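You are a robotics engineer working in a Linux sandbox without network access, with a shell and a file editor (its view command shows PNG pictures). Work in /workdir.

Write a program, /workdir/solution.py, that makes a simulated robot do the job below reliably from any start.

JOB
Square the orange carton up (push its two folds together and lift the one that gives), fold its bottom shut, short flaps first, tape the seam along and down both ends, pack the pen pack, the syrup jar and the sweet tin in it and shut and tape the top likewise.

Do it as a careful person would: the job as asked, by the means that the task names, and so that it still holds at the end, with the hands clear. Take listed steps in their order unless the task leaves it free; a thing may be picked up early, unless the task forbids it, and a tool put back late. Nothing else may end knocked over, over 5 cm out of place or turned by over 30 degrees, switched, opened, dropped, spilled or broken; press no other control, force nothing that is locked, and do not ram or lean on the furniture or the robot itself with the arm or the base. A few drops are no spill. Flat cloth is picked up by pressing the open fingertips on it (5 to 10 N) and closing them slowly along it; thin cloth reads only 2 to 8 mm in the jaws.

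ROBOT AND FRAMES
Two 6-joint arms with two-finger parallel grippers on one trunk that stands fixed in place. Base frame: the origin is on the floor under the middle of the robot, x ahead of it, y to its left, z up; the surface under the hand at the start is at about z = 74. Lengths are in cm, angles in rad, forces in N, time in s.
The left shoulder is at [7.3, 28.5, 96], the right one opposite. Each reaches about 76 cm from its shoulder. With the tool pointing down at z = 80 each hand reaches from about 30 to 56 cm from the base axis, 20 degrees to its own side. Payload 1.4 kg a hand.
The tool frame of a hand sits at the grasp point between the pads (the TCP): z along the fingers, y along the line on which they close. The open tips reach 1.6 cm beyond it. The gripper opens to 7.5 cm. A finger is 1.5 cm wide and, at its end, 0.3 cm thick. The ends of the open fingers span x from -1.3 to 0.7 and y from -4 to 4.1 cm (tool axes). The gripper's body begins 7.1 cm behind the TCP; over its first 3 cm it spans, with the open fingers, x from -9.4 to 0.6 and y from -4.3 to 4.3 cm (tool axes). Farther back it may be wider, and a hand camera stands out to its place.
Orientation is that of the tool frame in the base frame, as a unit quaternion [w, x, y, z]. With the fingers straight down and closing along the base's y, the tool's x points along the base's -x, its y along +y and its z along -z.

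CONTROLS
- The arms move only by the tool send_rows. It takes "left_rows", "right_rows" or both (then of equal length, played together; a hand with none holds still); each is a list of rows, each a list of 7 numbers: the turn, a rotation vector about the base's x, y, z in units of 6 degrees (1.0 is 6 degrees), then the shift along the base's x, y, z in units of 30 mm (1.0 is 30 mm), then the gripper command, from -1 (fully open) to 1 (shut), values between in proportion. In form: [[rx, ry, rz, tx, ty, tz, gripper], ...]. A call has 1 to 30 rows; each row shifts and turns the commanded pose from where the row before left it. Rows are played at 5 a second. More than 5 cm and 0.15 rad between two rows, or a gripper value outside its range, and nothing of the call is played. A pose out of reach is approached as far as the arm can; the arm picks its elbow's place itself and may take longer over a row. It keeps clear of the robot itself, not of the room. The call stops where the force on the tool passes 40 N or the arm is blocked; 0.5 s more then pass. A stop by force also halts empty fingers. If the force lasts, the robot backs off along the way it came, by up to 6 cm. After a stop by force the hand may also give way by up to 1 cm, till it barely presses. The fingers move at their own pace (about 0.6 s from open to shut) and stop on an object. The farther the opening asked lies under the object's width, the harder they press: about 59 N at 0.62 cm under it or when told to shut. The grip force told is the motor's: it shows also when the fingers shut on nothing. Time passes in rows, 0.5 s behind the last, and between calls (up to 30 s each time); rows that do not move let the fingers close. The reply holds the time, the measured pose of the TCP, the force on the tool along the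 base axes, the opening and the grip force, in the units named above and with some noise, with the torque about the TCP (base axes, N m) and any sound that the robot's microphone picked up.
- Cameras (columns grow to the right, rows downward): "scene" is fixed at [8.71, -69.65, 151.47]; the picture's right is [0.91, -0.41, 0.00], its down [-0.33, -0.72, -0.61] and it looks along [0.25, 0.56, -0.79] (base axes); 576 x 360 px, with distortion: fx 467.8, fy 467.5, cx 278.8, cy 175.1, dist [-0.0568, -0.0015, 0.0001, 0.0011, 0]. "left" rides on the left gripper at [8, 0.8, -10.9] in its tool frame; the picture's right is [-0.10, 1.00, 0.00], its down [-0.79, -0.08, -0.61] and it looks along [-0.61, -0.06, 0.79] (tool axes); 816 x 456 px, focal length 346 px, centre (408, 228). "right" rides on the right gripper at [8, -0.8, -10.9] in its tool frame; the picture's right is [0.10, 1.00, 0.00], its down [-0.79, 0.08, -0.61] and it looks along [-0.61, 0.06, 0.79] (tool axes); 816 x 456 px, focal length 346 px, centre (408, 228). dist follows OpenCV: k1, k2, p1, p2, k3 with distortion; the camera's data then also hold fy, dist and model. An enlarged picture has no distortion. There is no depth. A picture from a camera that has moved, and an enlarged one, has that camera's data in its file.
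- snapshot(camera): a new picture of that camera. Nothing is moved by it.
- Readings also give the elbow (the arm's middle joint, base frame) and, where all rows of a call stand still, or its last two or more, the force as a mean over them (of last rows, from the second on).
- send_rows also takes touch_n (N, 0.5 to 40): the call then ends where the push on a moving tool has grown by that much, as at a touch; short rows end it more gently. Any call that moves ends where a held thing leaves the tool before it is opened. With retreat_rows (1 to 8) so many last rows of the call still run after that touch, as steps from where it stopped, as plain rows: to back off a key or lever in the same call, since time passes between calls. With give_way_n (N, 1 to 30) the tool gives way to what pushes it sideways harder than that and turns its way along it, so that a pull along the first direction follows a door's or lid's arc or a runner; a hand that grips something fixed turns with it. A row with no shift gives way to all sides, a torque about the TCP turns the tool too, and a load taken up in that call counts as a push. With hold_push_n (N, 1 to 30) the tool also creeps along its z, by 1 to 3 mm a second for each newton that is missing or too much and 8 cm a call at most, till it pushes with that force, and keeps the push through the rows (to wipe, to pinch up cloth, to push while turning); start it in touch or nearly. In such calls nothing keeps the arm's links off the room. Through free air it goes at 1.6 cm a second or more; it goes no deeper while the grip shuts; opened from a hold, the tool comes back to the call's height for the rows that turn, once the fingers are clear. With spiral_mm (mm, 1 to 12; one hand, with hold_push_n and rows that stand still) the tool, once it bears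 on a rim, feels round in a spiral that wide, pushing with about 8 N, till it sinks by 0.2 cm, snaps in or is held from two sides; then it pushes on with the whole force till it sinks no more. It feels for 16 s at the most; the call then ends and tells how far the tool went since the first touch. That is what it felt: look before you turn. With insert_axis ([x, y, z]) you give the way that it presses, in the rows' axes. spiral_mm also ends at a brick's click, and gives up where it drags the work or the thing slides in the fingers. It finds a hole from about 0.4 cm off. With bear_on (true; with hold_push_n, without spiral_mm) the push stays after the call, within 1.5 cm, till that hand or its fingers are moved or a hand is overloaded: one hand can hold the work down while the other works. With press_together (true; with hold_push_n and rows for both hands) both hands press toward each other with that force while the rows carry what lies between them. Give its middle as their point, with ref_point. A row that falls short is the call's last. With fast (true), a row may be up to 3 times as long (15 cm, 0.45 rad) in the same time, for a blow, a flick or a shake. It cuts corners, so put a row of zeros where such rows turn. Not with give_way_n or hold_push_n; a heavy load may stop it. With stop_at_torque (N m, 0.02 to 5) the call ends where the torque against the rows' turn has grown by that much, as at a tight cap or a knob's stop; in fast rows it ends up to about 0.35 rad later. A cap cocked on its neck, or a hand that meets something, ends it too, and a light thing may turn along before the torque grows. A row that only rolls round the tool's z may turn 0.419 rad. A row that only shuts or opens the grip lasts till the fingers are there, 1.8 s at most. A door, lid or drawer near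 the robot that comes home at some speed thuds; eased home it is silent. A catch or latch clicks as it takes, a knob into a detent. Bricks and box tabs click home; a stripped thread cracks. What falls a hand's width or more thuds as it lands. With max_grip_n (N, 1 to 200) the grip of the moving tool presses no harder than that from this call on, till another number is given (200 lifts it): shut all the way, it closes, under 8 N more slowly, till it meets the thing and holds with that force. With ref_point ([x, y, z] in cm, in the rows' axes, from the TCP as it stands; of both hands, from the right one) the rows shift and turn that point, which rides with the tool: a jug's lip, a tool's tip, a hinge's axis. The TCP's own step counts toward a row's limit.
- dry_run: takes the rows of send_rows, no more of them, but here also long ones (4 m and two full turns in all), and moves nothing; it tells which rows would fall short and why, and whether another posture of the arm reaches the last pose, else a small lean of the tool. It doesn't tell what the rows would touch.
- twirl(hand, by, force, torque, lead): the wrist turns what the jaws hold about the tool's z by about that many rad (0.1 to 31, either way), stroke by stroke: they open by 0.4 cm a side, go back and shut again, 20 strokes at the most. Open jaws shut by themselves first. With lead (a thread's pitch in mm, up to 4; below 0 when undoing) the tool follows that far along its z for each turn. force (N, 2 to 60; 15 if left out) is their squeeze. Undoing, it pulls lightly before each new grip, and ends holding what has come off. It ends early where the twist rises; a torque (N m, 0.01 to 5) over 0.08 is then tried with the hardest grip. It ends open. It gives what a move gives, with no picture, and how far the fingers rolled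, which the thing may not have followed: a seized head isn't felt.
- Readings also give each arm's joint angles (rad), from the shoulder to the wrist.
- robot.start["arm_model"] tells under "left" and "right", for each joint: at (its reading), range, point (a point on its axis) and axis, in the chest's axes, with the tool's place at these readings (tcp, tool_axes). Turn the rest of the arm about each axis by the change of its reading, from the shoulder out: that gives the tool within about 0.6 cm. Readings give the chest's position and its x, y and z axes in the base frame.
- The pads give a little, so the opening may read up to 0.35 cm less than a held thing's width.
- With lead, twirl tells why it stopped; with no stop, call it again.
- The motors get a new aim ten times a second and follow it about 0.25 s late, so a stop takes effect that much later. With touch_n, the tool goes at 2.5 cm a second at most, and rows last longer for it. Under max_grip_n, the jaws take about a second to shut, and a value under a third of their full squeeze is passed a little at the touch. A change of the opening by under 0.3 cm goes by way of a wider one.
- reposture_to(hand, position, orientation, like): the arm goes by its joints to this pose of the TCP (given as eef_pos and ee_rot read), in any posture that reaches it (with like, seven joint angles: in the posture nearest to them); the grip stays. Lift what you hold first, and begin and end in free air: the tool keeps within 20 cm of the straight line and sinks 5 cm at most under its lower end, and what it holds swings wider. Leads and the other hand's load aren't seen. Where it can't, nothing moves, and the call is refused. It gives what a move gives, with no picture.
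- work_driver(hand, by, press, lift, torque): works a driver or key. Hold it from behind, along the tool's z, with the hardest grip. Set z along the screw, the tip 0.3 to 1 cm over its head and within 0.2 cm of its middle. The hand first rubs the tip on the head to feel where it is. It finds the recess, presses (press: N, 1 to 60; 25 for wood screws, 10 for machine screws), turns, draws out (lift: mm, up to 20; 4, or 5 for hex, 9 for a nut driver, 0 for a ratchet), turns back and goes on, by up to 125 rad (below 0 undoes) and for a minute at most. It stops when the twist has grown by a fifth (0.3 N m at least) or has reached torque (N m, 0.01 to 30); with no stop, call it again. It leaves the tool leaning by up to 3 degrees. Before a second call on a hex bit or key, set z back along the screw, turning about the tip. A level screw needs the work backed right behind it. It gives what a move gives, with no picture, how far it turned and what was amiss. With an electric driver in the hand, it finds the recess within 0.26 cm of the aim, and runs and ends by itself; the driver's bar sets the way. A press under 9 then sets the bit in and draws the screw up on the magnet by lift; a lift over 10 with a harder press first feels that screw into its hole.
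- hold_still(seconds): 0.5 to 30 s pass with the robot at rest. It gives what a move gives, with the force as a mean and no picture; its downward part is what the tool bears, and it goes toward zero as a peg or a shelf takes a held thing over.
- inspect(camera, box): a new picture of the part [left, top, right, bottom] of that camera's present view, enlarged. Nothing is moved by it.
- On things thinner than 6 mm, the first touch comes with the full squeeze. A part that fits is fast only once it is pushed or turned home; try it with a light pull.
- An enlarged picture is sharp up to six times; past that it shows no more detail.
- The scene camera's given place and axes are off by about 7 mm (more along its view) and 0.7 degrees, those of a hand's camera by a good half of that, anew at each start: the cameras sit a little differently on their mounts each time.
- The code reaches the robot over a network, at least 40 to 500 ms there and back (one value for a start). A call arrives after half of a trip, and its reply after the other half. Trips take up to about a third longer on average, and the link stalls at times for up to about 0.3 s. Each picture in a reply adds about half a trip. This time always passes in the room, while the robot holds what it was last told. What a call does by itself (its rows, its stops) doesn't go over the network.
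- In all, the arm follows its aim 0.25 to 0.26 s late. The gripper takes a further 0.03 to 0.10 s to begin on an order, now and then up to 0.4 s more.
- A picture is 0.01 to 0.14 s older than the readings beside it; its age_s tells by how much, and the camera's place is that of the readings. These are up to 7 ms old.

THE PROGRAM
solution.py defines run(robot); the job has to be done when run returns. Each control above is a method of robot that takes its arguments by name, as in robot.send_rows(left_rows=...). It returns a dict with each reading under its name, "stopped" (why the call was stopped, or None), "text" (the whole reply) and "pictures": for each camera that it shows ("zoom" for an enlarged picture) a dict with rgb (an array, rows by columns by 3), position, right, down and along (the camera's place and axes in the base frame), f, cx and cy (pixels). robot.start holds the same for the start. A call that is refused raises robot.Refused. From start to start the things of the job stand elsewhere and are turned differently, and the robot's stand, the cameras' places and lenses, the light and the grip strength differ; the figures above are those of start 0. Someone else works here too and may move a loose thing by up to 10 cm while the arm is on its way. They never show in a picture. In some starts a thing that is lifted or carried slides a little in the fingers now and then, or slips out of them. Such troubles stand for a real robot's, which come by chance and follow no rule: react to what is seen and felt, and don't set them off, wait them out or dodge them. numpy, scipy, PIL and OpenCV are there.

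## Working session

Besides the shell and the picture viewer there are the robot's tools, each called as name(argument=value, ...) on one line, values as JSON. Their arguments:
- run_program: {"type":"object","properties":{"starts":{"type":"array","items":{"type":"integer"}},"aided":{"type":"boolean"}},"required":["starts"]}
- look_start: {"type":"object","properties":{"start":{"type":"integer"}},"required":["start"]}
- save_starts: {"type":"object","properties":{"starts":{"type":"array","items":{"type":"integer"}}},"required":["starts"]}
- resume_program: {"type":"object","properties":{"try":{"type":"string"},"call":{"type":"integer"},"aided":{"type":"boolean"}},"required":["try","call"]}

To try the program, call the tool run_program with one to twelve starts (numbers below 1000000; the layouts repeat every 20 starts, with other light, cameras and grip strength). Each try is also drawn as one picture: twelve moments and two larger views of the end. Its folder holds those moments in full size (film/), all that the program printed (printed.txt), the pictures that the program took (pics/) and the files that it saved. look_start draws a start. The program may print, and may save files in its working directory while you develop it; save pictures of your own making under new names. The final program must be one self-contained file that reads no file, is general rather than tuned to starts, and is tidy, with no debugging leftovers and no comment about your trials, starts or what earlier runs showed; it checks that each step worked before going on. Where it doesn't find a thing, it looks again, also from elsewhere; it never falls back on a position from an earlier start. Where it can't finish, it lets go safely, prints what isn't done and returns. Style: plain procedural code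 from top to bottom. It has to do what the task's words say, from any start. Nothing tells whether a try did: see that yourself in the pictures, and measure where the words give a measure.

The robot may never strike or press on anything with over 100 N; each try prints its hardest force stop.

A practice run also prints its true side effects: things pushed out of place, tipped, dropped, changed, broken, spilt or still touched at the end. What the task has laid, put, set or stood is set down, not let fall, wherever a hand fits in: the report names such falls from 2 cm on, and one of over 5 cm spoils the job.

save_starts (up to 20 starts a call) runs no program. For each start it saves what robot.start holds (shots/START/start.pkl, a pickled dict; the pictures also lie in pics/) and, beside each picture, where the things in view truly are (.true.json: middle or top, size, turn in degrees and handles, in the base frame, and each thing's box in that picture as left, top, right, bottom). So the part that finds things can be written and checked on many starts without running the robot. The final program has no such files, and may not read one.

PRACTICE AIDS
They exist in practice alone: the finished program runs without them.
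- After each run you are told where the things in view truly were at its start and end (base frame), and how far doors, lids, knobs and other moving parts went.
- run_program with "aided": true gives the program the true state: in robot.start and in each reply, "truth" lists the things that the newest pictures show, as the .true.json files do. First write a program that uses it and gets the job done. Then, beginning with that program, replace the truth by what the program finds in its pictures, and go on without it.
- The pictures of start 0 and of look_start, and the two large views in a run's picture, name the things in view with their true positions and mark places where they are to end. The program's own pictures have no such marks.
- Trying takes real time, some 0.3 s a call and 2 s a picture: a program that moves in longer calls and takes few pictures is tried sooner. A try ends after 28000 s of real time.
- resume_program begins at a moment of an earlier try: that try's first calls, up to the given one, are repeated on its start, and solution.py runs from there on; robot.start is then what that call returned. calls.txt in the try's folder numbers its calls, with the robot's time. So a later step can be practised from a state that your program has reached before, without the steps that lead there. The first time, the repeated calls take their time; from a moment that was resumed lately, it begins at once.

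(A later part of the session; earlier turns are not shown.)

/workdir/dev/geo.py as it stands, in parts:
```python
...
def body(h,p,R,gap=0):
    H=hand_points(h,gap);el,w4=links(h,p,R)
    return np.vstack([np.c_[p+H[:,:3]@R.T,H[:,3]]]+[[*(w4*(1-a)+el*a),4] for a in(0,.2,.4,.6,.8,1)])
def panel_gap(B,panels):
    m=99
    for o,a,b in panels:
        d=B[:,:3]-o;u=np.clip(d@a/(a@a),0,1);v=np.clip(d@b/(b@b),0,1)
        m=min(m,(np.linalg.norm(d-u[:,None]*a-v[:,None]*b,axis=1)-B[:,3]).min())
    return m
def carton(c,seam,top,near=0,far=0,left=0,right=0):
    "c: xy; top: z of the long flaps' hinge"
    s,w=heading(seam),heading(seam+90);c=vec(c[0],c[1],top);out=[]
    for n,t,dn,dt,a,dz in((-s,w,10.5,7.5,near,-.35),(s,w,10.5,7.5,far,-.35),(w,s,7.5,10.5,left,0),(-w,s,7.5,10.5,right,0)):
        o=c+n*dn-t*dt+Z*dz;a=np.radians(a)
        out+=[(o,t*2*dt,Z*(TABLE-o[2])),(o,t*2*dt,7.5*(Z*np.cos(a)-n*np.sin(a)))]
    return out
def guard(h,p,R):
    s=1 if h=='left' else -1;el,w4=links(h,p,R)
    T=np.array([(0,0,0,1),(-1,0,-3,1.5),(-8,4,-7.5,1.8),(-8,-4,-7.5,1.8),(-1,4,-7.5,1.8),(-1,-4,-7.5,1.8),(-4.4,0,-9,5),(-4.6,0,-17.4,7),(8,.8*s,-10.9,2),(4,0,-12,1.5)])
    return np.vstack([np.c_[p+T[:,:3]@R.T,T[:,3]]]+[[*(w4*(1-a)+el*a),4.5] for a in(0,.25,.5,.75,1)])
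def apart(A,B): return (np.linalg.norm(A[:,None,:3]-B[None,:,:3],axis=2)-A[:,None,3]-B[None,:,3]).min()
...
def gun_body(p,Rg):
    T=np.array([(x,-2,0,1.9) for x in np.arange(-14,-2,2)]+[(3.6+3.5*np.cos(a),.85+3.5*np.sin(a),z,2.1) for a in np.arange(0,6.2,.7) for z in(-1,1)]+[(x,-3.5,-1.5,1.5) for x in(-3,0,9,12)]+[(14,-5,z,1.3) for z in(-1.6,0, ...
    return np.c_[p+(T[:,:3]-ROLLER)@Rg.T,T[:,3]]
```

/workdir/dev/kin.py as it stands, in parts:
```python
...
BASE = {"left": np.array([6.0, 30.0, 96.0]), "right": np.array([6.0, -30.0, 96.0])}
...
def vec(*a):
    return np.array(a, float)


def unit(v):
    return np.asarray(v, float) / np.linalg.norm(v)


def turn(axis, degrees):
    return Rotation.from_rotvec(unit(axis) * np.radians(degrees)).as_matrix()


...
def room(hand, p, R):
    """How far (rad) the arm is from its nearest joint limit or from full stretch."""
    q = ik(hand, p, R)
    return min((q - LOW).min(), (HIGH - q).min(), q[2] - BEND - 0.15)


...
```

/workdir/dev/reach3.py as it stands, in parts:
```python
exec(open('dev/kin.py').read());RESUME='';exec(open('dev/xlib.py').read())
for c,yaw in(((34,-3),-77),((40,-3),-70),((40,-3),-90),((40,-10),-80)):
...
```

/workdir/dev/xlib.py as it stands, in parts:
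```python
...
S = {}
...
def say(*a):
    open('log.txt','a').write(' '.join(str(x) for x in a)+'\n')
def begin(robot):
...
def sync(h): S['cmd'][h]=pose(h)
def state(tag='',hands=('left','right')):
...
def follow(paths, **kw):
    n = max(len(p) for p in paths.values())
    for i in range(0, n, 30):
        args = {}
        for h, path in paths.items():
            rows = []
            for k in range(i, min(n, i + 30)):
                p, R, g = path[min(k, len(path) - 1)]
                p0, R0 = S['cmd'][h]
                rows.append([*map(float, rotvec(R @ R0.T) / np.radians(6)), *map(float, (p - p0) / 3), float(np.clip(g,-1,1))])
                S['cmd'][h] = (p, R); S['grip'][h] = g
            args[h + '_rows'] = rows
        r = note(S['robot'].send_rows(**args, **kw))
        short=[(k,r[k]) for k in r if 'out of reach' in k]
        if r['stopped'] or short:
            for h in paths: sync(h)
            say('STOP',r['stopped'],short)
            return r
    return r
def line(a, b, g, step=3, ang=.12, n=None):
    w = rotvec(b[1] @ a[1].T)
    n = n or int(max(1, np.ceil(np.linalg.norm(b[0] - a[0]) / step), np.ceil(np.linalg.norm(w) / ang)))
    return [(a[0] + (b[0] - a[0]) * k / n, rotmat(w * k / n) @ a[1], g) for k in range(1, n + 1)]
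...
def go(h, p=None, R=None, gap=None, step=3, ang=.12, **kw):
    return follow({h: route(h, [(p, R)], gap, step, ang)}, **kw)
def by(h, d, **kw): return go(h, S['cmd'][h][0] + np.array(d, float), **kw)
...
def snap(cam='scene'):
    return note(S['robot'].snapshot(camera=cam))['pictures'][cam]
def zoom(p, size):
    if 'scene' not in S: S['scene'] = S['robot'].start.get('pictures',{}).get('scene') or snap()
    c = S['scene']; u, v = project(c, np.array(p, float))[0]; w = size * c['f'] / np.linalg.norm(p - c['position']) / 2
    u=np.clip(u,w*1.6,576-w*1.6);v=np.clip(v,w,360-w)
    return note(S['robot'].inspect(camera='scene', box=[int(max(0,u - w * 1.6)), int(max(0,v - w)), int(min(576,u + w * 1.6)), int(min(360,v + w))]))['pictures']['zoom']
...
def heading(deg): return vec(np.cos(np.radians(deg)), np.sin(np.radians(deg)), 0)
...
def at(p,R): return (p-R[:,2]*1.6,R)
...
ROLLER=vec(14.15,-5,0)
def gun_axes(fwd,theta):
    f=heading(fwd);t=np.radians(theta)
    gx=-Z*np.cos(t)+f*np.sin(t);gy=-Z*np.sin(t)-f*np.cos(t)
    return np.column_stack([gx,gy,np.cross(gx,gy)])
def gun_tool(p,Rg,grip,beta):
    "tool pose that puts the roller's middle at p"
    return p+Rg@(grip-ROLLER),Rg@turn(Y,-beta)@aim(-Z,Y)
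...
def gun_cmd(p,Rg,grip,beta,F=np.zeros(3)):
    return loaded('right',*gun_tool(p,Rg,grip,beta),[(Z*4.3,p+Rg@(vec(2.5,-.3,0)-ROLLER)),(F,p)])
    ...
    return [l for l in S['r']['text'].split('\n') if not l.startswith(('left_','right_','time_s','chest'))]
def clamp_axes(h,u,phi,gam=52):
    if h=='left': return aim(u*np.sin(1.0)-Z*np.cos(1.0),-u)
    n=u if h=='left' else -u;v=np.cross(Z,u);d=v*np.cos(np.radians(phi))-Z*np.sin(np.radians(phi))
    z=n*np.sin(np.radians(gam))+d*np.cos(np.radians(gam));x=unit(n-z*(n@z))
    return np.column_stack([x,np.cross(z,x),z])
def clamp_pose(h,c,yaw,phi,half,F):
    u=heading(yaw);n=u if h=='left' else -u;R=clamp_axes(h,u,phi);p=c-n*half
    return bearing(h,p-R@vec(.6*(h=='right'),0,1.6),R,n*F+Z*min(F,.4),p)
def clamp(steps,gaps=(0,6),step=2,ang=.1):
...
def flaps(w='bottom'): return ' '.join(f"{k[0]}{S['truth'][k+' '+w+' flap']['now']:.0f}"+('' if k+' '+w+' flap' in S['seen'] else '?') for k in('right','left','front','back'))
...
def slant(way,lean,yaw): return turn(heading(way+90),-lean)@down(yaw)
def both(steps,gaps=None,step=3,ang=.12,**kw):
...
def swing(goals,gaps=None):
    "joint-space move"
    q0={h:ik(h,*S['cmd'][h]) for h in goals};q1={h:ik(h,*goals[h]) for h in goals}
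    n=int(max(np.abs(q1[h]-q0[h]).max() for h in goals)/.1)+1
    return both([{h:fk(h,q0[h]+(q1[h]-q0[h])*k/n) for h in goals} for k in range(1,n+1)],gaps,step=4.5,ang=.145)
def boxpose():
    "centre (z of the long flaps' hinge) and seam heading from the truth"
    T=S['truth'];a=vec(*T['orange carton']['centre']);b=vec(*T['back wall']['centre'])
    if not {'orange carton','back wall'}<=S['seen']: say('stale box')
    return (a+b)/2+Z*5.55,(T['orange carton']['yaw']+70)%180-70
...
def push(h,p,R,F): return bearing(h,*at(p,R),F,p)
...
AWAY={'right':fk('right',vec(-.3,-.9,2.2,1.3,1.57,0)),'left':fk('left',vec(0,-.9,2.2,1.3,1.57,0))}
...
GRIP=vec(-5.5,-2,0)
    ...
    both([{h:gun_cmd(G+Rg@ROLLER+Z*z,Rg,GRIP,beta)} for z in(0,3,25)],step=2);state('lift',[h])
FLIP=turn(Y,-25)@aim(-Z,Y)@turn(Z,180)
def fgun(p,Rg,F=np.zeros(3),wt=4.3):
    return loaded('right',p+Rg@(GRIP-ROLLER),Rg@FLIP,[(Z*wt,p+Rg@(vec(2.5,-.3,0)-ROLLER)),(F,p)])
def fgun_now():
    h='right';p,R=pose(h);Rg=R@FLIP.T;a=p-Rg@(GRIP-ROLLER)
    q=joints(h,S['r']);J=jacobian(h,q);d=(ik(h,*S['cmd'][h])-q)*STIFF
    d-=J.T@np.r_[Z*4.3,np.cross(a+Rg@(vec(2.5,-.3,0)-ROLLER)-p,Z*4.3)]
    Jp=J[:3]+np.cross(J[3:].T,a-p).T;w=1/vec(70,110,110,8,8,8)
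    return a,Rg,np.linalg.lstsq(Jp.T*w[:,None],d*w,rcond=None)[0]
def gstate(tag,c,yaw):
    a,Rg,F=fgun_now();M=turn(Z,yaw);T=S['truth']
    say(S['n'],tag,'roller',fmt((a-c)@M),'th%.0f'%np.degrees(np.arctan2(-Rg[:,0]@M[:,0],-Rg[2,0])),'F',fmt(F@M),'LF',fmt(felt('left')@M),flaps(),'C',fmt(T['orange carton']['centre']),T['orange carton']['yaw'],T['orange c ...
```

```bash
cd /workdir && python3 - <<'E'
s=open('dev/xlib.py').read()
s=s.replace("""        if r['stopped'] or short:
            for h in paths: sync(h)
""","""        if short:
            say('SHORT',short);raise SystemError(short)
        if r['stopped']:
            for h in paths: sync(h)
""")
s=s.replace("def clamp_axes(h,u,phi,gam=52)","def clamp_axes(h,u,phi,gam=122)").replace("x=unit(n-z*(n@z))\n","x=n*np.cos(np.radians(gam))-d*np.sin(np.radians(gam))\n")
s=s.replace("FLIP=turn(Y,-25)","FLIP=turn(Y,-15)")
open('dev/xlib.py','w').write(s)
E
cat > dev/s7.py <<'E'
from geo import *
import itertools
plate=[(vec(-10,-45,92),X*25,Y*90),(vec(-10,-45,88),X*25,Y*90),(vec(0,-80,74),X*90,Y*160)]
out=[]
for way,lean,yaw in itertools.product(range(-110,-39,10),range(35,80,10),range(-120,61,30)):
    m=k=9
    for c,seam in(((40,4),-25),((39,-4),0),((39,-4),15),((37,6),-20)):
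        s,w=heading(seam),heading(seam+90);R=slant(seam+way,lean,seam+yaw)
        for z,d in((81,7.9),(91,7.9),(83,12),(96,12)):
            m=min(m,room('left',*at(vec(*c,z)+w*d,R)))
    if m<.2: continue
    p=vec(*c,81)+w*7.9;k=panel_gap(body('left',*at(p,R)),plate+[(p-s*14-Z*14,s*28,Z*28)])
    out.append((min(m,k/4),m,k,way,lean,yaw))
for o in sorted(out)[::-1][:8]: print(np.array(o))
c=vec(40,4,0);seam=-22;s=heading(seam);w=heading(seam+90);GRIP=vec(-5.5,-2,0)
def right(top,a,z,th):
    p0=c+Z*(top+z)+s*a;Rg=gun_axes(180+seam,th);p,R=gun_tool(p0,Rg,GRIP,15);R=R@turn(Z,180)
    return guard('right',p,R),gun_body(p0,Rg)
def search(name,spots,Rs,phases,gap):
    out=[];RR={top:[right(top,*ph) for ph in phases] for top in(92.9,85.6)}
    for (a,b),(key,R) in itertools.product(spots,Rs):
        m=9;d=g=k=99
        for top in RR:
            P=at(c+s*a+w*b+Z*top,R);m=min(m,room('left',*P),room('left',P[0]+Z*4,R))
            if m<.2:break
            B=body('left',*P,gap);G=guard('left',*P);k=min(k,panel_gap(B,carton(c,seam,top,90,90,90,90)),panel_gap(B,plate))
            for gr,gb in RR[top]: d=min(d,apart(G,gr));g=min(g,apart(B,gb))
        else: out.append((min(m*10,d,g,k+2),m,d,g,k,a,b,*key))
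    print(name)
    for o in sorted(out)[::-1][:6]: print('  ',np.array(o))
Rs=[((way,lean,yaw),slant(seam+way,lean,seam+yaw)) for way in range(-90,1,15) for lean in range(20,71,10) for yaw in range(-120,31,30)]
search('B all the way',[(a,5.5) for a in(-4,0,4)],Rs,[(7,1.2,-8),(2,1.2,-8),(-4,1.2,-15),(-8,1.2,-45),(-12,1,-50),(-12,-5,-50),(-13,-5,-15)],0)
E
cd dev; python3 s7.py
```

```text
[  0.42   0.42   1.9  -60.    45.    30.  ]
[  0.41   0.41   1.9  -60.    45.     0.  ]
[  0.39   0.39   1.55 -60.    55.   -30.  ]
[  0.36   0.36   2.46 -60.    55.     0.  ]
[  0.32   0.32   2.07 -50.    55.     0.  ]
[  0.31   0.31   2.36 -60.    55.    30.  ]
[  0.29   0.42   1.18 -50.    45.    30.  ]
[  0.27   0.27   1.97 -50.    55.    30.  ]
B all the way
   [  4.36   0.72  10.     4.79   2.36   0.     5.5  -60.    50.    30.  ]
   [  4.36   0.7   11.51   4.76   2.36   4.     5.5  -60.    50.    30.  ]
   [  4.36   0.71   9.62   4.87   2.36  -4.     5.5  -60.    50.    30.  ]
   [  4.3    0.68  10.89   4.96   2.3    4.     5.5  -60.    50.     0.  ]
   [  4.3    0.73  10.92   4.9    2.3    0.     5.5  -60.    50.     0.  ]
   [  4.3    0.72  10.44   5.01   2.3   -4.     5.5  -60.    50.     0.  ]
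```

```bash
cd /workdir && sed -i "s|if h=='left': return aim(u\*np.sin(1.0)-Z\*np.cos(1.0),-u)|if h=='left': y=np.degrees(np.arctan2(u[1],u[0]))+90;return slant(y-65,48,y)|" dev/xlib.py && ./mk 37 108 <<'E'
def run(robot):
    begin(robot);snap();c,yaw=boxpose();c=c-Z*5;u=yaw-90;say(c,yaw)
    swing({h:clamp_pose(h,c+Z*10,u,270,13,0) for h in BASE},{'left':0,'right':6})
    c1=vec(40,4,c[2]);u1=-112
    clamp([(c,u,270,11,0),(c,u,270,7.9,3),(c+Z,u,270,7.9,4),((c+c1)/2+Z,(u+u1)/2,270,7.9,4),(c1+Z,u1,270,7.9,4)]);snap()
    clamp([(c1,u1,270,7.9,3),(c1,u1,270,11,0),(c1+Z*10,u1,270,13,0)])
    swing({'right':AWAY['right']},{'right':7.5});snap();state(flaps());say(boxpose())
    h='right';Rg=turn(Z,9);r0=vec(40.1,-46.3,76.9)+Rg@ROLLER
    p,R=gun_tool(r0,Rg,GRIP,25)
    swing({h:(p+Z*8,R)});go(h,p,R,step=1.5);go(h,gap=0);go(h)
    R1=turn(Z,45);r1=vec(35,-50,76.9)+R1@(ROLLER-GRIP)
    both([{h:gun_cmd(r+Z*z,R,GRIP,25)} for r,z,R in((r0,0,Rg),(r0,3,Rg),(r1,3,R1),(r1,0,R1))]+[{h:gun_tool(r1,R1,GRIP,25)}],step=1.5)
    go(h,gap=7.5);by(h,Z*9);p,R=fgun(r1,R1,wt=0)
    swing({h:(p+Z*9,R)});snap('right');say(S['truth']['red tape gun']);go(h,p,R,step=1.5);go(h,gap=0);go(h)
    both([{h:fgun(r1+Z*z,R1)} for z in(0,3,12)],step=2)
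    snap();c,yaw=boxpose();s=heading(yaw);w=heading(yaw+90)
    h='left';R=slant(yaw,30,yaw)
    swing({h:at(c-s*5+Z*9,slant(yaw,40,yaw))},{h:7.5});snap('left')
    follow({h:line(S['cmd'][h],push(h,c-s*5+Z*7,R,Z*0),-1)+[(*push(h,c-s*5+Z*z,R,-Z*F),1-g/3.75) for z,F,g in((7,0,7.5),(5,0,7.5),(4,2,7.5),(3.5,5,6.8),(3,8,6.2),(2,10,5.5),(1,12,5),(.3,14,5),(.3,18,5),(.3,18,5))]})
    h='right'
    swing({h:fgun(c+s*14.5+Z*4,gun_axes(yaw+180,-8))});snap('left');zoom(c,40);state(flaps());say(S['truth']['red tape gun']);a,Rg,F=fgun_now();say(a,a-Rg@ROLLER,F)
    c[2]=93.1
    def G(a,z,th,fs=0,fz=0): return {h:fgun(c+s*a+Z*z,gun_axes(yaw+180,th),s*fs+Z*fz)}
    def do(tag,*pts,step=1,z=True):
        both([G(*p) for p in pts],step=step);gstate(tag,c,yaw);z and zoom(c-s*10,24)
    both([G(13.5,0,-8),G(13.5,-7,-8)])
    do('touch',(11.7,-7,-8),(11.6,-7,-8,-4),z=0)
    for z in(-6,-5,-4,-3,-2,-.5): do('up',(11.6,z,-8,-4),z=0)
    do('top',(11.6,-.5,-8,-1),(11.6,.6,-8),(10.8,1.5,-8),(9.5,1.4,-8),(9.5,1.2,-8,0,-3),(6,1.2,-8,0,-3),z=0)
    L='left';R2=slant(yaw-60,50,yaw+15)
    both([{L:at(c-s*a+Z*z+w*b,R)} for a,z,b in((5,0,0),(5.5,2,1),(7,2,8))])
    swing({L:at(c+s*1+w*7+Z*3,R2)},{L:0})
    both([{L:push(L,c+s*1+w*5.5+Z*z,R2,-Z*F)} for z,F in((2,0),(0,0),(0,15))],step=1)
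    do('top',(-4,1.2,-20,-.5,-3),(-9.5,1.2,-48,-.5,-3))
    do('round',(-9.5,1.2,-48),(-11.2,1.3,-48),(-12.6,.3,-48),(-12.6,-1,-48))
    do('press',(-12,-1,-48,4))
    for z in(-2,-3,-4,-5,-6,-7): do('down',(-12,z,-48,4),z=z in(-4,-7))
    for t in(-40,-30,-20,-10): do('cut',(-12.3,-7,t,4))
    do('off',(-14,-7,-10),(-16,-7,-10))
    do('off',(-20,-7,-10))
    do('off',(-18,10,-15))
E
```

```text
(no output)
```

resume_program(try="037_start18", call=108, aided=true)

```text
start 18: the program ran to its end; ended at 285 s after 68 calls; force stops 0; side effects: kit carton front bottom is still touched; kit gun is still touched; picture: runs/046_start18/film.png
truly, at the start (base frame, cm): orange carton middle [33.8, -3.1, 74.2], turned -76.0 degrees; pen pack middle [52.5, 2.1, 75.1], turned -57.0 degrees; orange carton inside top [29.0, -4.3, 81.8], turned -76.0 degrees; syrup jar middle [55.7, 31.8, 75.9], turned -92.0 degrees; sweet tin middle [44.6, 18.7, 75.4], turned 117.0 degrees; orange carton back wall middle [37.5, -17.7, 75.1], turned to 178.0 degrees (shut 90.0, open 0.0); orange carton back bottom flap middle [28.4, -20.0, 75.1], turned to 0.0 degrees (shut 90.0, open 0.0); orange carton front bottom flap middle [24.7, -5.4, 74.2], turned to 0.0 degrees (shut 90.0, open 0.0); orange carton left wall middle [33.1, -0.2, 74.8], turned to 2.0 degrees (shut 90.0, open 0.0); orange carton left bottom flap middle [24.3, -2.4, 74.8], turned to 0.0 degrees (shut 90.0, open 0.0); orange carton right wall middle [38.2, -20.6, 74.4], turned to 2.0 degrees (shut 90.0, open 0.0); orange carton right bottom flap middle [29.5, -22.8, 74.4], turned to -0.0 degrees (shut 90.0, open 0.0); orange carton back top flap middle [46.6, -15.4, 75.1], turned to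 0.0 degrees (shut 90.0, open 0.0); orange carton front top flap middle [42.9, -0.8, 74.2], turned to 0.0 degrees (shut 90.0, open 0.0); orange carton left top flap middle [41.8, 2.0, 74.8], turned to 0.0 degrees (shut 90.0, open 0.0); orange carton right top flap middle [46.9, -18.4, 74.4], turned to -0.0 degrees (shut 90.0, open 0.0)
truly, at the end (base frame, cm): orange carton middle [43.4, 15.7, 87.1], turned 121.0 degrees; pen pack middle [56.0, 3.0, 75.1], turned -85.0 degrees; orange carton inside top [36.8, 11.8, 92.1], turned 121.0 degrees; syrup jar middle [55.7, 31.8, 75.9], turned -92.0 degrees; sweet tin middle [45.2, 19.3, 75.4], turned 116.0 degrees; orange carton front bottom flap middle [40.1, 13.8, 92.6], turned to 90.4 degrees (shut 90.0, open 0.0); orange carton left bottom flap middle [40.3, 6.2, 92.0], turned to 94.4 degrees (shut 90.0, open 0.0); red tape gun middle [26.0, 11.4, 116.4], turned 18.0 degrees; orange carton left wall middle [42.1, 2.9, 87.1], turned to 87.4 degrees (shut 90.0, open 0.0); orange carton back bottom flap middle [30.7, 8.9, 96.4], turned to 13.6 degrees (shut 90.0, open 0.0); orange carton right bottom flap middle [33.0, 17.9, 92.1], turned to 92.5 degrees (shut 90.0, open 0.0); orange carton back wall middle [29.9, 8.4, 87.1], turned to 92.6 degrees (shut 90.0, open 0.0); orange carton right wall middle [31.1, 21.2, 87.1], turned to 87.4 degrees (shut 90.0, open 0.0); orange carton front top flap middle [42.9, 15.4, 77.7], turned to 7.9 degrees (shut 90.0, open 0.0); orange carton left top flap middle [42.0, 2.9, 78.1], turned to 0.2 degrees (shut 90.0, open 0.0); orange carton back top flap middle [29.9, 8.4, 77.8], turned to 0.5 degrees (shut 90.0, open 0.0)
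truly, parts that move: orange carton back wall turns from 90 (shut) to 0 (open) degrees: 178 at the start, 91.1 to 178 on the way, 92.6 at the end; orange carton back bottom flap turns from 90 (shut) to 0 (open) degrees: 0 at the start, 0 to 90.4 on the way, 13.6 at the end; orange carton front bottom flap turns from 90 (shut) to 0 (open) degrees: 0 at the start, 0 to 90.4 on the way, 90.4 at the end; orange carton left wall turns from 90 (shut) to 0 (open) degrees: 2 at the start, 2 to 88.9 on the way, 87.4 at the end; orange carton left bottom flap turns from 90 (shut) to 0 (open) degrees: 0 at the start, 0 to 94.4 on the way, 94.4 at the end; orange carton right wall turns from 90 (shut) to 0 (open) degrees: 2 at the start, 2 to 88.9 on the way, 87.4 at the end; orange carton right bottom flap turns from 90 (shut) to 0 (open) degrees: -0 at the start, -0 to 92.5 on the way, 92.5 at the end; orange carton back top flap turns from 90 (shut) to 0 (open) degrees: 0 at the start, -9.4 to 1.3 on the way, 0.5 at the end
```

```bash
cd /workdir && ./lg | sed 's/r90 l94 f[0-9]* b[0-9]* //' && ./sheet - 4 0 30 .8
```

```text
[38.  -2.7 87.6] 16.0
room [np.float64(0.78), np.float64(0.0)]
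room [np.float64(0.53), np.float64(0.06)]
room [np.float64(0.29), np.float64(0.58)]
115 L(44.8 16.9 98.3) F(0.1 1.6 2.1)  R(17.5 -33.3 101.7) F(-0.9 0.5 2.1)  bb=47 bt=-1 fb=49 ft=1 lb=94 rb=90 rw=88 C(43.5 11.2 87.1)158,90
(array([40.4,  4.2, 92.6]), -22.0)
{'name': 'red tape gun', 'centre': [37.7, -44.6, 76.9], 'size': [30.7, 12.5, 5.8], 'yaw': 45.0, 'tilt': 0, 'foot_top_z': [74.0, 79.8], 'handles': [[32.4, -52.4, 76.9]]}
136 L(34.1 6.5 94.5) F(1.9 -0.4 -21.0) g4.94 R(53.9 -1.6 116.8) F(0.7 1.2 4.1) g2.17 bb=90 fb=90 lb=94 rb=90 rw=87 C(43.5 11.2 87.1)158,90
{'name': 'red tape gun', 'centre': [56.5, -2.7, 110.9], 'size': [30.7, 12.5, 5.8], 'yaw': -25.0, 'tilt': 90, 'foot_top_z': [94.9, 126.9], 'handles': [[53.8, -1.6, 120.0]]}
[53.8 -1.6 96.9] [ 56.5  -2.7 111.6] [ 0.2  0.7 -0.7]
138 touch roller (11.8 -0.3 -7.2) th-8 F (-4.2 0.2 0.2) LF (2.0 0.4 -21.0) C (43.5 11.2 87.1) 158.0 90 []
139 up roller (11.8 -0.3 -6.5) th-8 F (-4.3 -0.6 1.0) LF (2.0 0.4 -21.0) C (43.5 11.2 87.1) 158.0 90 []
140 up roller (11.8 -0.3 -5.5) th-8 F (-4.3 -0.5 0.8) LF (2.0 0.4 -21.0) C (43.5 11.2 87.1) 158.0 90 []
141 up roller (11.8 -0.4 -4.7) th-8 F (-4.4 -0.9 1.3) LF (2.0 0.4 -21.0) C (43.5 11.2 87.1) 158.0 90 []
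142 up roller (11.8 -0.4 -3.6) th-8 F (-4.4 -0.3 1.0) LF (2.0 0.4 -20.9) C (43.5 11.2 87.1) 158.0 90 []
143 up roller (11.8 -0.4 -2.5) th-8 F (-4.3 -0.1 0.8) LF (2.0 0.4 -20.9) C (43.5 11.2 87.1) 158.0 90 [('heard', 'rip')]
144 up roller (11.8 -0.4 -0.8) th-8 F (-4.2 0.4 0.3) LF (2.0 0.4 -20.9) C (43.5 11.2 87.1) 158.0 90 [('heard', 'rip')]
145 top roller (11.7 -1.4 0.4) th-14 F (-4.0 0.5 -0.6) LF (2.0 0.4 -20.9) C (43.4 11.2 87.1) 158.0 90 []
149 top roller (-8.8 0.3 2.3) th-48 F (-0.5 0.1 -3.8) LF (6.0 -1.2 -17.2) r91 l94 f90 b10 C (42.8 15.3 87.1) 120.0 90 [('heard', 'snap')]
151 round roller (-11.2 1.1 2.4) th-49 F (-0.6 -0.4 -2.9) LF (6.0 -1.1 -17.3) r91 l94 f90 b4 C (42.8 15.3 87.1) 120.0 90 []
153 press roller (-9.0 -0.2 2.6) th-52 F (2.2 0.2 -4.2) LF (5.8 -1.0 -17.2) r91 l94 f90 b6 C (42.8 15.3 87.1) 120.0 90 []
155 down roller (-8.9 0.1 2.5) th-53 F (2.0 0.1 -4.7) LF (5.8 -1.0 -17.2) r91 l94 f90 b7 C (42.8 15.3 87.1) 120.0 90 []
156 down roller (-8.5 0.6 2.5) th-53 F (1.6 -0.4 -5.7) LF (5.8 -1.0 -17.2) r91 l94 f90 b11 C (42.8 15.3 87.1) 120.0 90 []
157 down roller (-8.4 0.8 2.3) th-54 F (2.0 0.0 -7.1) LF (5.8 -1.0 -17.2) r91 l94 f90 b13 C (42.8 15.3 87.1) 120.0 90 []
159 down roller (-8.2 1.2 2.2) th-54 F (2.6 0.6 -8.7) LF (5.8 -1.0 -17.2) r91 l94 f90 b16 C (42.8 15.3 87.1) 120.0 90 []
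160 down roller (-8.1 1.5 2.0) th-54 F (3.7 1.7 -10.4) LF (5.8 -1.0 -17.2) r91 l94 f90 b19 C (42.8 15.3 87.1) 120.0 90 []
161 down roller (-7.8 1.8 1.6) th-55 F (3.0 1.1 -10.6) LF (5.8 -1.0 -17.2) r91 l94 f90 b26 C (42.8 15.3 87.1) 120.0 90 []
163 cut roller (-7.4 1.9 1.2) th-49 F (2.2 1.7 -10.6) LF (5.7 -1.1 -17.3) r91 l94 f90 b30 C (42.9 15.4 87.1) 120.0 90 []
165 cut roller (-6.7 2.4 1.3) th-39 F (2.3 3.6 -9.9) LF (5.1 -2.2 -18.1) r91 l94 f90 b30 C (43.6 15.8 87.1) 120.0 90 []
167 cut roller (-5.9 3.3 1.3) th-30 F (1.4 3.8 -8.9) LF (3.6 -2.4 -17.8) r91 l94 f90 b30 C (44.4 16.2 86.9) 120.0 89 []
169 cut roller (-6.0 4.4 1.3) th-20 F (1.0 3.8 -8.3) LF (2.8 -2.5 -17.4) r91 l94 f90 b35 C (44.9 16.5 86.8) 120.0 89 []
171 off roller (-9.5 4.6 0.8) th-19 F (-3.9 1.3 -6.4) LF (3.1 -1.5 -17.0) r91 l94 f90 b37 C (44.5 16.3 86.9) 120.0 89 []
173 off roller (-12.1 4.7 1.3) th-20 F (-5.9 -0.0 -6.7) LF (3.8 -0.2 -16.4) r92 l94 f90 b31 C (43.6 15.8 87.1) 120.0 90 []
175 off roller (-17.2 -0.1 10.0) th-16 F (-0.6 -0.4 0.0) LF (3.7 0.2 -16.2) r92 l94 f90 b14 C (43.4 15.7 87.1) 121.0 90 []
176 285.3 s inspect
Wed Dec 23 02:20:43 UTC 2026
/workdir/runs/046_start18 21
```

View /workdir/v/a.png

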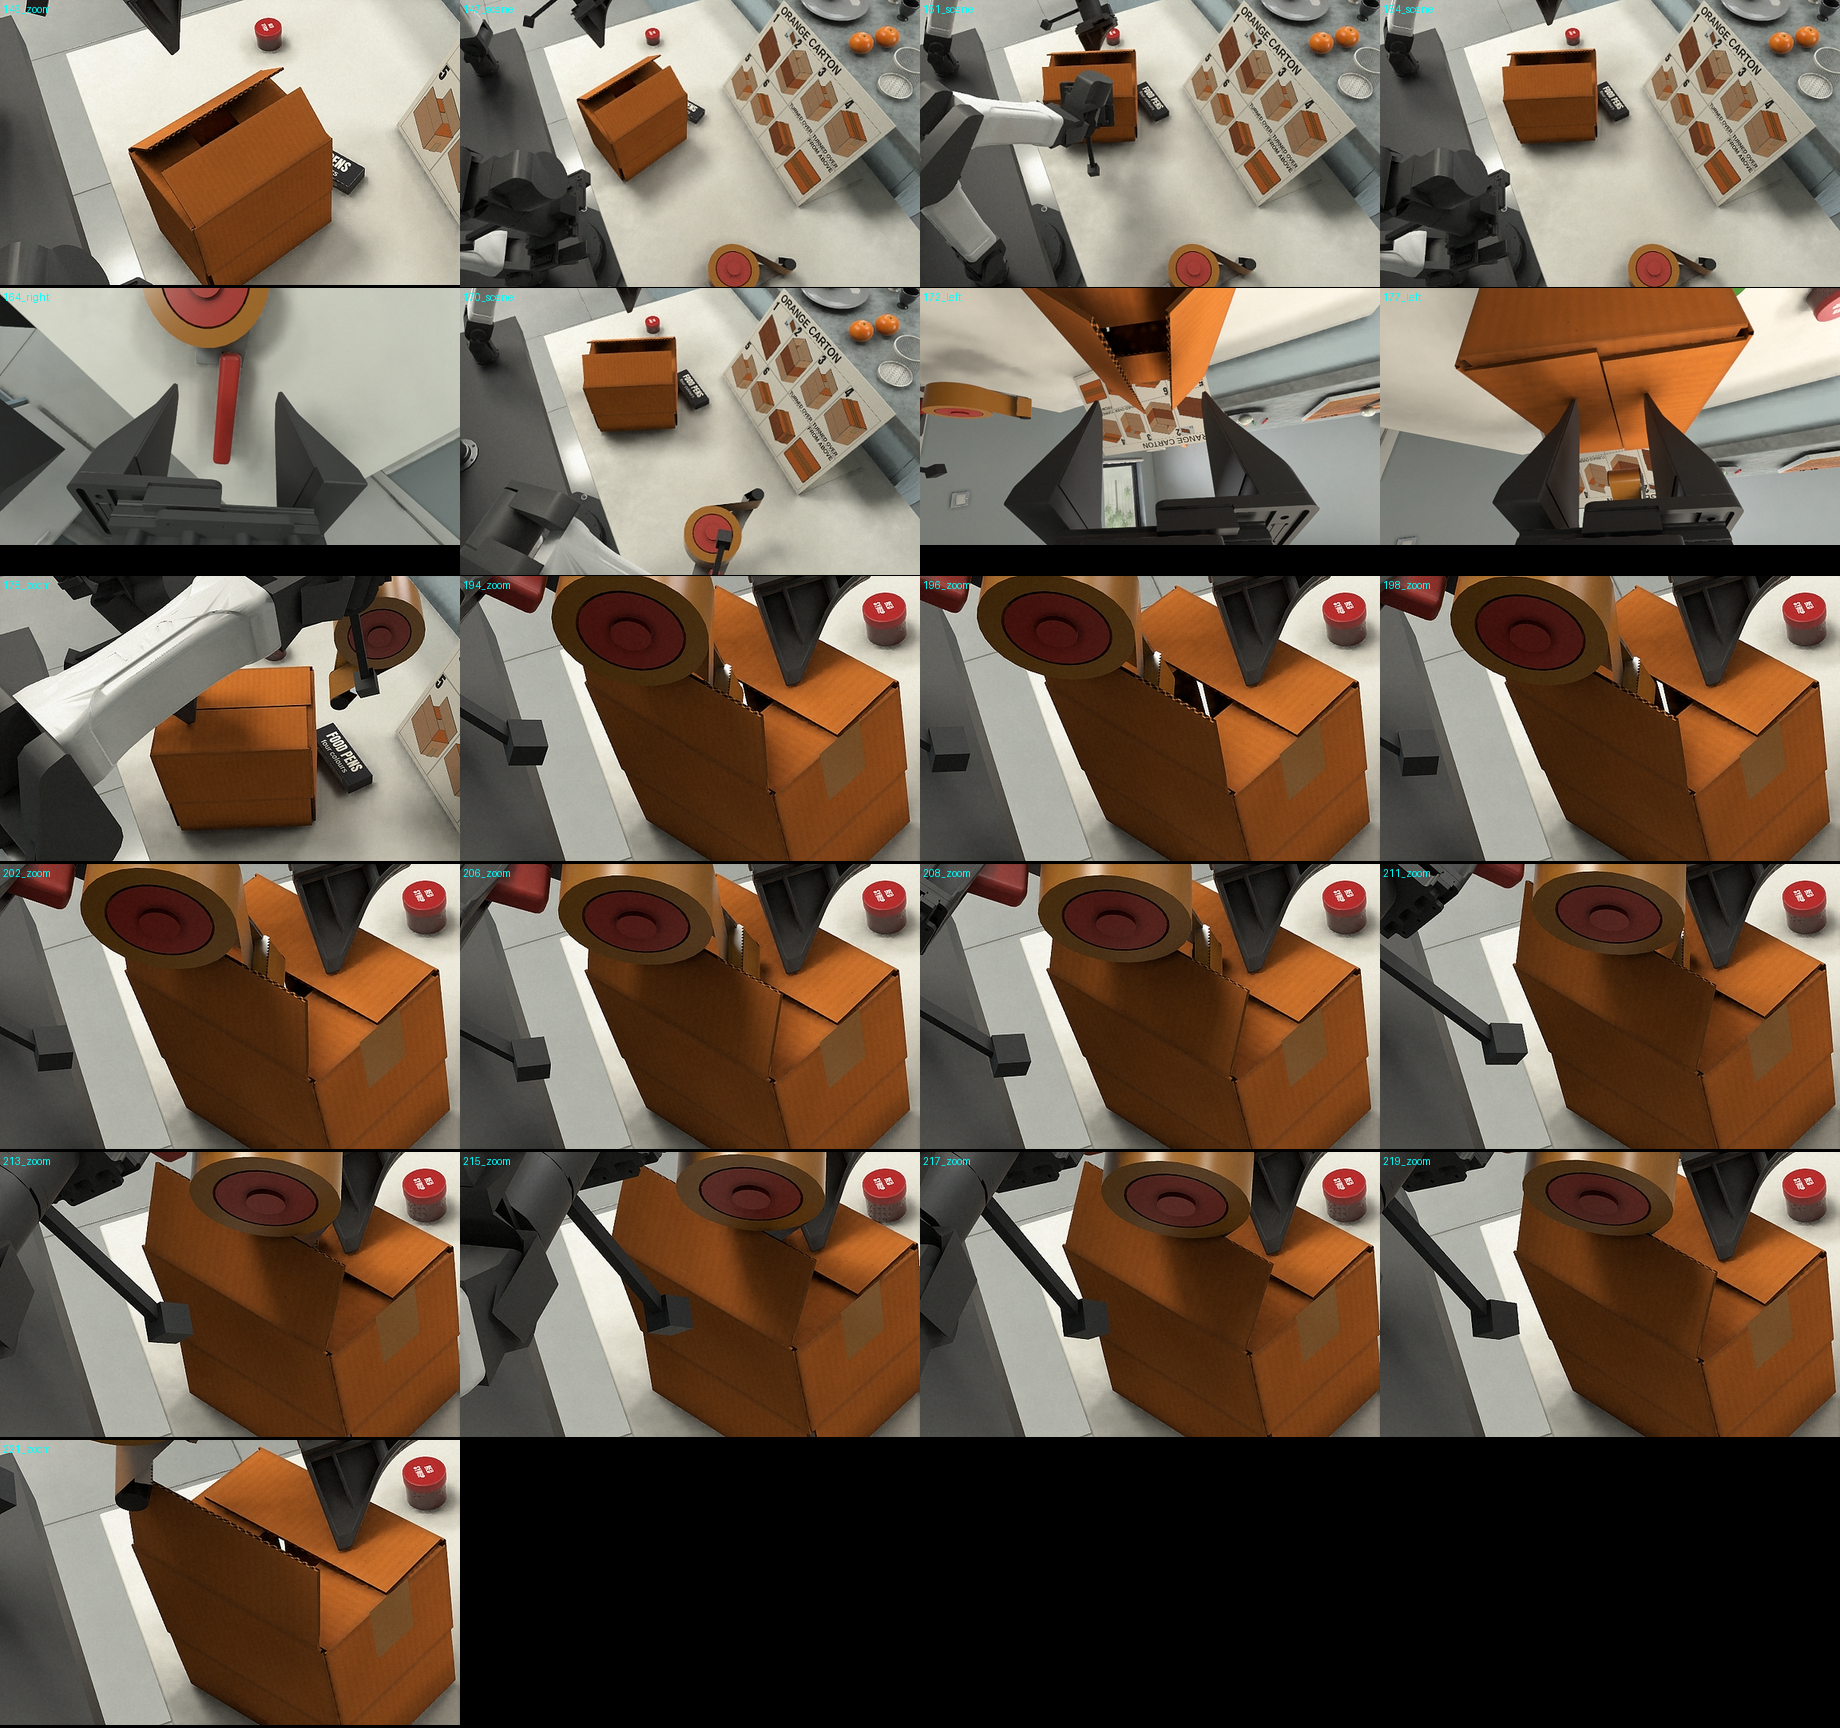

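```bash
cd /workdir && ./mk 46 144 <<'E'
def run(robot):
    begin(robot);c=vec(40.4,4.2,93.1);yaw=-22;s=heading(yaw);w=heading(yaw+90);R=slant(yaw,30,yaw);h='right'
    def G(a,z,th,fs=0,fz=0): return {h:fgun(c+s*a+Z*z,gun_axes(yaw+180,th),s*fs+Z*fz)}
    def do(tag,*pts,step=1,z=True):
        both([G(*p) for p in pts],step=step);gstate(tag,c,yaw);z and zoom(c-s*10,24)
    do('corner',(11.6,-.5,-8,-1.5),(11.6,1,-8,-1),(11.6,3,-8),(9,3,-8),z=0)
    do('top',(9,1.6,-8),(9,1.6,-8,0,-3),z=0)
    do('top',(6,1.6,-8,0,-3),z=0)
    L='left';R2=slant(yaw-60,50,yaw+15)
    both([{L:at(c-s*a+Z*z+w*b,R)} for a,z,b in((5,0,0),(5.5,2,1),(7,2,8))])
    swing({L:at(c+s*1+w*7+Z*3,R2)},{L:0})
    both([{L:push(L,c+s*1+w*5.5+Z*z,R2,-Z*F)} for z,F in((2,0),(0,0),(0,15))],step=1)
    do('top',(-4,1.6,-20,-.5,-3),(-9.5,1.4,-48,-.5,-3))
    do('round',(-9.5,1.4,-48),(-10,2.2,-48),(-13,2,-48),(-13.2,-1,-48))
    do('press',(-12.2,-1,-48,4))
    for z in(-2,-3,-4,-5,-6,-7): do('down',(-12.2,z,-48,4),z=z in(-4,-7))
    for t in(-40,-30,-20,-10): do('cut',(-12.3,-7,t,4))
    do('off',(-14,-7,-10),(-16,-7,-10))
    do('off',(-20,-7,-10))
    do('off',(-18,10,-15))
E
```

```text
(no output)
```

resume_program(try="046_start18", call=144, aided=true)

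```text
start 18: the program ran to its end; ended at 288 s after 34 calls; force stops 0; side effects: kit carton front bottom is still touched; kit gun is still touched; picture: runs/047_start18/film.png
truly, at the start (base frame, cm): orange carton middle [33.8, -3.1, 74.2], turned -76.0 degrees; pen pack middle [52.5, 2.1, 75.1], turned -57.0 degrees; orange carton inside top [29.0, -4.3, 81.8], turned -76.0 degrees; syrup jar middle [55.7, 31.8, 75.9], turned -92.0 degrees; sweet tin middle [44.6, 18.7, 75.4], turned 117.0 degrees; orange carton back wall middle [37.5, -17.7, 75.1], turned to 178.0 degrees (shut 90.0, open 0.0); orange carton back bottom flap middle [28.4, -20.0, 75.1], turned to 0.0 degrees (shut 90.0, open 0.0); orange carton front bottom flap middle [24.7, -5.4, 74.2], turned to 0.0 degrees (shut 90.0, open 0.0); orange carton left wall middle [33.1, -0.2, 74.8], turned to 2.0 degrees (shut 90.0, open 0.0); orange carton left bottom flap middle [24.3, -2.4, 74.8], turned to 0.0 degrees (shut 90.0, open 0.0); orange carton right wall middle [38.2, -20.6, 74.4], turned to 2.0 degrees (shut 90.0, open 0.0); orange carton right bottom flap middle [29.5, -22.8, 74.4], turned to -0.0 degrees (shut 90.0, open 0.0); orange carton back top flap middle [46.6, -15.4, 75.1], turned to 0.0 degrees (shut 90.0, open 0.0); orange carton front top flap middle [42.9, -0.8, 74.2], turned to 0.0 degrees (shut 90.0, open 0.0); orange carton left top flap middle [41.8, 2.0, 74.8], turned to 0.0 degrees (shut 90.0, open 0.0); orange carton right top flap middle [46.9, -18.4, 74.4], turned to -0.0 degrees (shut 90.0, open 0.0)
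truly, at the end (base frame, cm): orange carton middle [43.6, 11.0, 87.1], turned 159.0 degrees; pen pack middle [56.1, 3.0, 75.1], turned -86.0 degrees; orange carton inside top [40.9, 3.8, 92.1], turned 159.0 degrees; syrup jar middle [55.7, 31.8, 75.9], turned -92.0 degrees; sweet tin middle [44.6, 18.7, 75.4], turned 117.0 degrees; orange carton front bottom flap middle [42.2, 7.4, 92.7], turned to 90.4 degrees (shut 90.0, open 0.0); red tape gun middle [24.6, 10.5, 117.2], turned -24.0 degrees; orange carton left bottom flap middle [47.0, 1.6, 92.1], turned to 93.6 degrees (shut 90.0, open 0.0); orange carton right bottom flap middle [34.1, 6.3, 92.3], turned to 90.6 degrees (shut 90.0, open 0.0); orange carton back bottom flap middle [38.9, 0.5, 92.7], turned to 90.0 degrees (shut 90.0, open 0.0); orange carton left wall middle [50.5, 0.1, 87.1], turned to 87.5 degrees (shut 90.0, open 0.0); orange carton right wall middle [30.6, 7.8, 87.1], turned to 87.5 degrees (shut 90.0, open 0.0); orange carton back wall middle [37.5, -3.1, 87.1], turned to 92.5 degrees (shut 90.0, open 0.0); orange carton front top flap middle [43.7, 11.1, 77.8], turned to -1.2 degrees (shut 90.0, open 0.0); orange carton left top flap middle [50.5, 0.1, 78.1], turned to 0.2 degrees (shut 90.0, open 0.0); orange carton right top flap middle [30.6, 7.8, 78.1], turned to 0.1 degrees (shut 90.0, open 0.0)
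truly, parts that move: orange carton back wall turns from 90 (shut) to 0 (open) degrees: 178 at the start, 92.1 to 178 on the way, 92.5 at the end; orange carton back bottom flap turns from 90 (shut) to 0 (open) degrees: 0 at the start, 0 to 90.4 on the way, 90 at the end; orange carton front bottom flap turns from 90 (shut) to 0 (open) degrees: 0 at the start, 0 to 90.4 on the way, 90.4 at the end; orange carton left wall turns from 90 (shut) to 0 (open) degrees: 2 at the start, 2 to 87.5 on the way, 87.5 at the end; orange carton left bottom flap turns from 90 (shut) to 0 (open) degrees: 0 at the start, 0 to 93.8 on the way, 93.6 at the end; orange carton right wall turns from 90 (shut) to 0 (open) degrees: 2 at the start, 2 to 87.9 on the way, 87.5 at the end; orange carton right bottom flap turns from 90 (shut) to 0 (open) degrees: -0 at the start, -0 to 90.6 on the way, 90.6 at the end; orange carton back top flap turns from 90 (shut) to 0 (open) degrees: 0 at the start, -1.1 to 1.4 on the way, 1.4 at the end
```

```bash
cd /workdir && ./lg | sed 's/r90 l94 f[0-9]* b[0-9]* //' && ./sheet - 4 0 30 .7
```

```text
145 corner roller (9.5 -0.2 3.0) th-9 F (-0.2 -0.1 0.3) LF (2.0 0.4 -20.9) C (43.5 11.2 87.1) 158.0 90 []
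146 top roller (9.3 -0.1 1.6) th-8 F (-0.2 -0.0 -2.8) LF (1.9 0.5 -20.9) C (43.4 11.2 87.1) 158.0 90 [('heard', 'rip')]
147 top roller (6.7 -0.1 1.6) th-9 F (-0.4 0.2 -2.7) LF (1.8 0.6 -20.6) r91 l94 f90 b90 C (43.4 11.1 87.1) 158.0 90 []
151 top roller (-9.6 0.1 1.7) th-47 F (0.2 0.6 -3.3) LF (-0.0 0.0 -15.4) r91 l94 f90 b90 C (43.4 11.1 87.1) 158.0 90 [('heard', 'snap, rip')]
153 round roller (-13.1 0.0 -0.4) th-48 F (-0.1 0.5 0.0) LF (-0.0 0.0 -15.4) r91 l94 f90 b90 C (43.4 11.1 87.1) 158.0 90 []
155 press roller (-12.3 0.2 -0.8) th-48 F (4.0 0.1 -0.3) LF (-0.0 0.0 -15.4) r91 l94 f90 b90 C (43.4 11.1 87.1) 158.0 90 [('heard', 'snap, rip')]
157 down roller (-12.3 0.4 -1.4) th-48 F (4.6 0.6 -0.9) LF (-0.0 0.0 -15.4) r91 l94 f90 b90 C (43.4 11.1 87.1) 158.0 90 [('heard', 'rip')]
158 down roller (-12.3 0.3 -2.3) th-48 F (5.0 1.0 -1.5) LF (-0.0 0.0 -15.4) r91 l94 f90 b90 C (43.4 11.1 87.1) 158.0 90 []
159 down roller (-12.3 0.4 -3.3) th-48 F (5.0 1.0 -1.4) LF (-0.0 0.0 -15.4) r91 l94 f90 b90 C (43.4 11.1 87.1) 158.0 90 []
161 down roller (-12.4 0.4 -4.3) th-48 F (4.9 0.9 -1.3) LF (-0.0 0.0 -15.4) r91 l94 f90 b90 C (43.4 11.1 87.1) 158.0 90 [('heard', 'rip')]
162 down roller (-12.4 0.4 -5.3) th-48 F (5.1 1.1 -1.6) LF (-0.0 0.0 -15.4) r91 l94 f90 b90 C (43.4 11.1 87.1) 158.0 90 []
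163 down roller (-12.4 0.5 -6.3) th-48 F (5.4 1.5 -1.9) LF (-0.0 0.0 -15.4) r91 l94 f90 b90 C (43.4 11.1 87.1) 158.0 90 []
165 cut roller (-12.3 0.5 -6.2) th-41 F (4.7 1.1 -2.6) LF (-0.1 0.1 -15.4) r91 l94 f90 b90 C (43.5 11.1 87.1) 158.0 90 []
167 cut roller (-12.6 1.9 -4.6) th-31 F (4.6 1.3 -4.1) LF (-0.2 0.1 -15.4) r91 l94 f90 b90 C (43.5 11.1 87.1) 158.0 90 []
169 cut roller (-12.5 2.8 -3.6) th-21 F (4.3 0.6 -3.8) LF (-0.6 0.2 -15.4) r91 l94 f90 b90 C (43.7 11.1 87.1) 159.0 90 []
171 cut roller (-12.6 3.4 -2.9) th-11 F (4.3 -0.3 -3.6) LF (-0.7 0.3 -15.3) r91 l94 f90 b90 C (43.7 11.1 87.1) 159.0 90 []
173 off roller (-16.3 2.0 -4.9) th-10 F (0.3 -0.5 -1.6) LF (-0.8 0.6 -15.2) r91 l94 f90 b90 C (43.6 11.0 87.1) 159.0 90 [('heard', 'snap')]
175 off roller (-19.9 0.3 -6.5) th-10 F (-0.0 0.8 -1.2) LF (-0.8 0.6 -15.2) r91 l94 f90 b90 C (43.6 11.0 87.1) 159.0 90 []
177 off roller (-18.2 0.1 10.2) th-15 F (0.2 -0.0 -0.3) LF (-0.8 0.6 -15.2) r91 l94 f90 b90 C (43.6 11.0 87.1) 159.0 90 []
178 288.1 s inspect
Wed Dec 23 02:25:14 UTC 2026
/workdir/runs/047_start18 12
```

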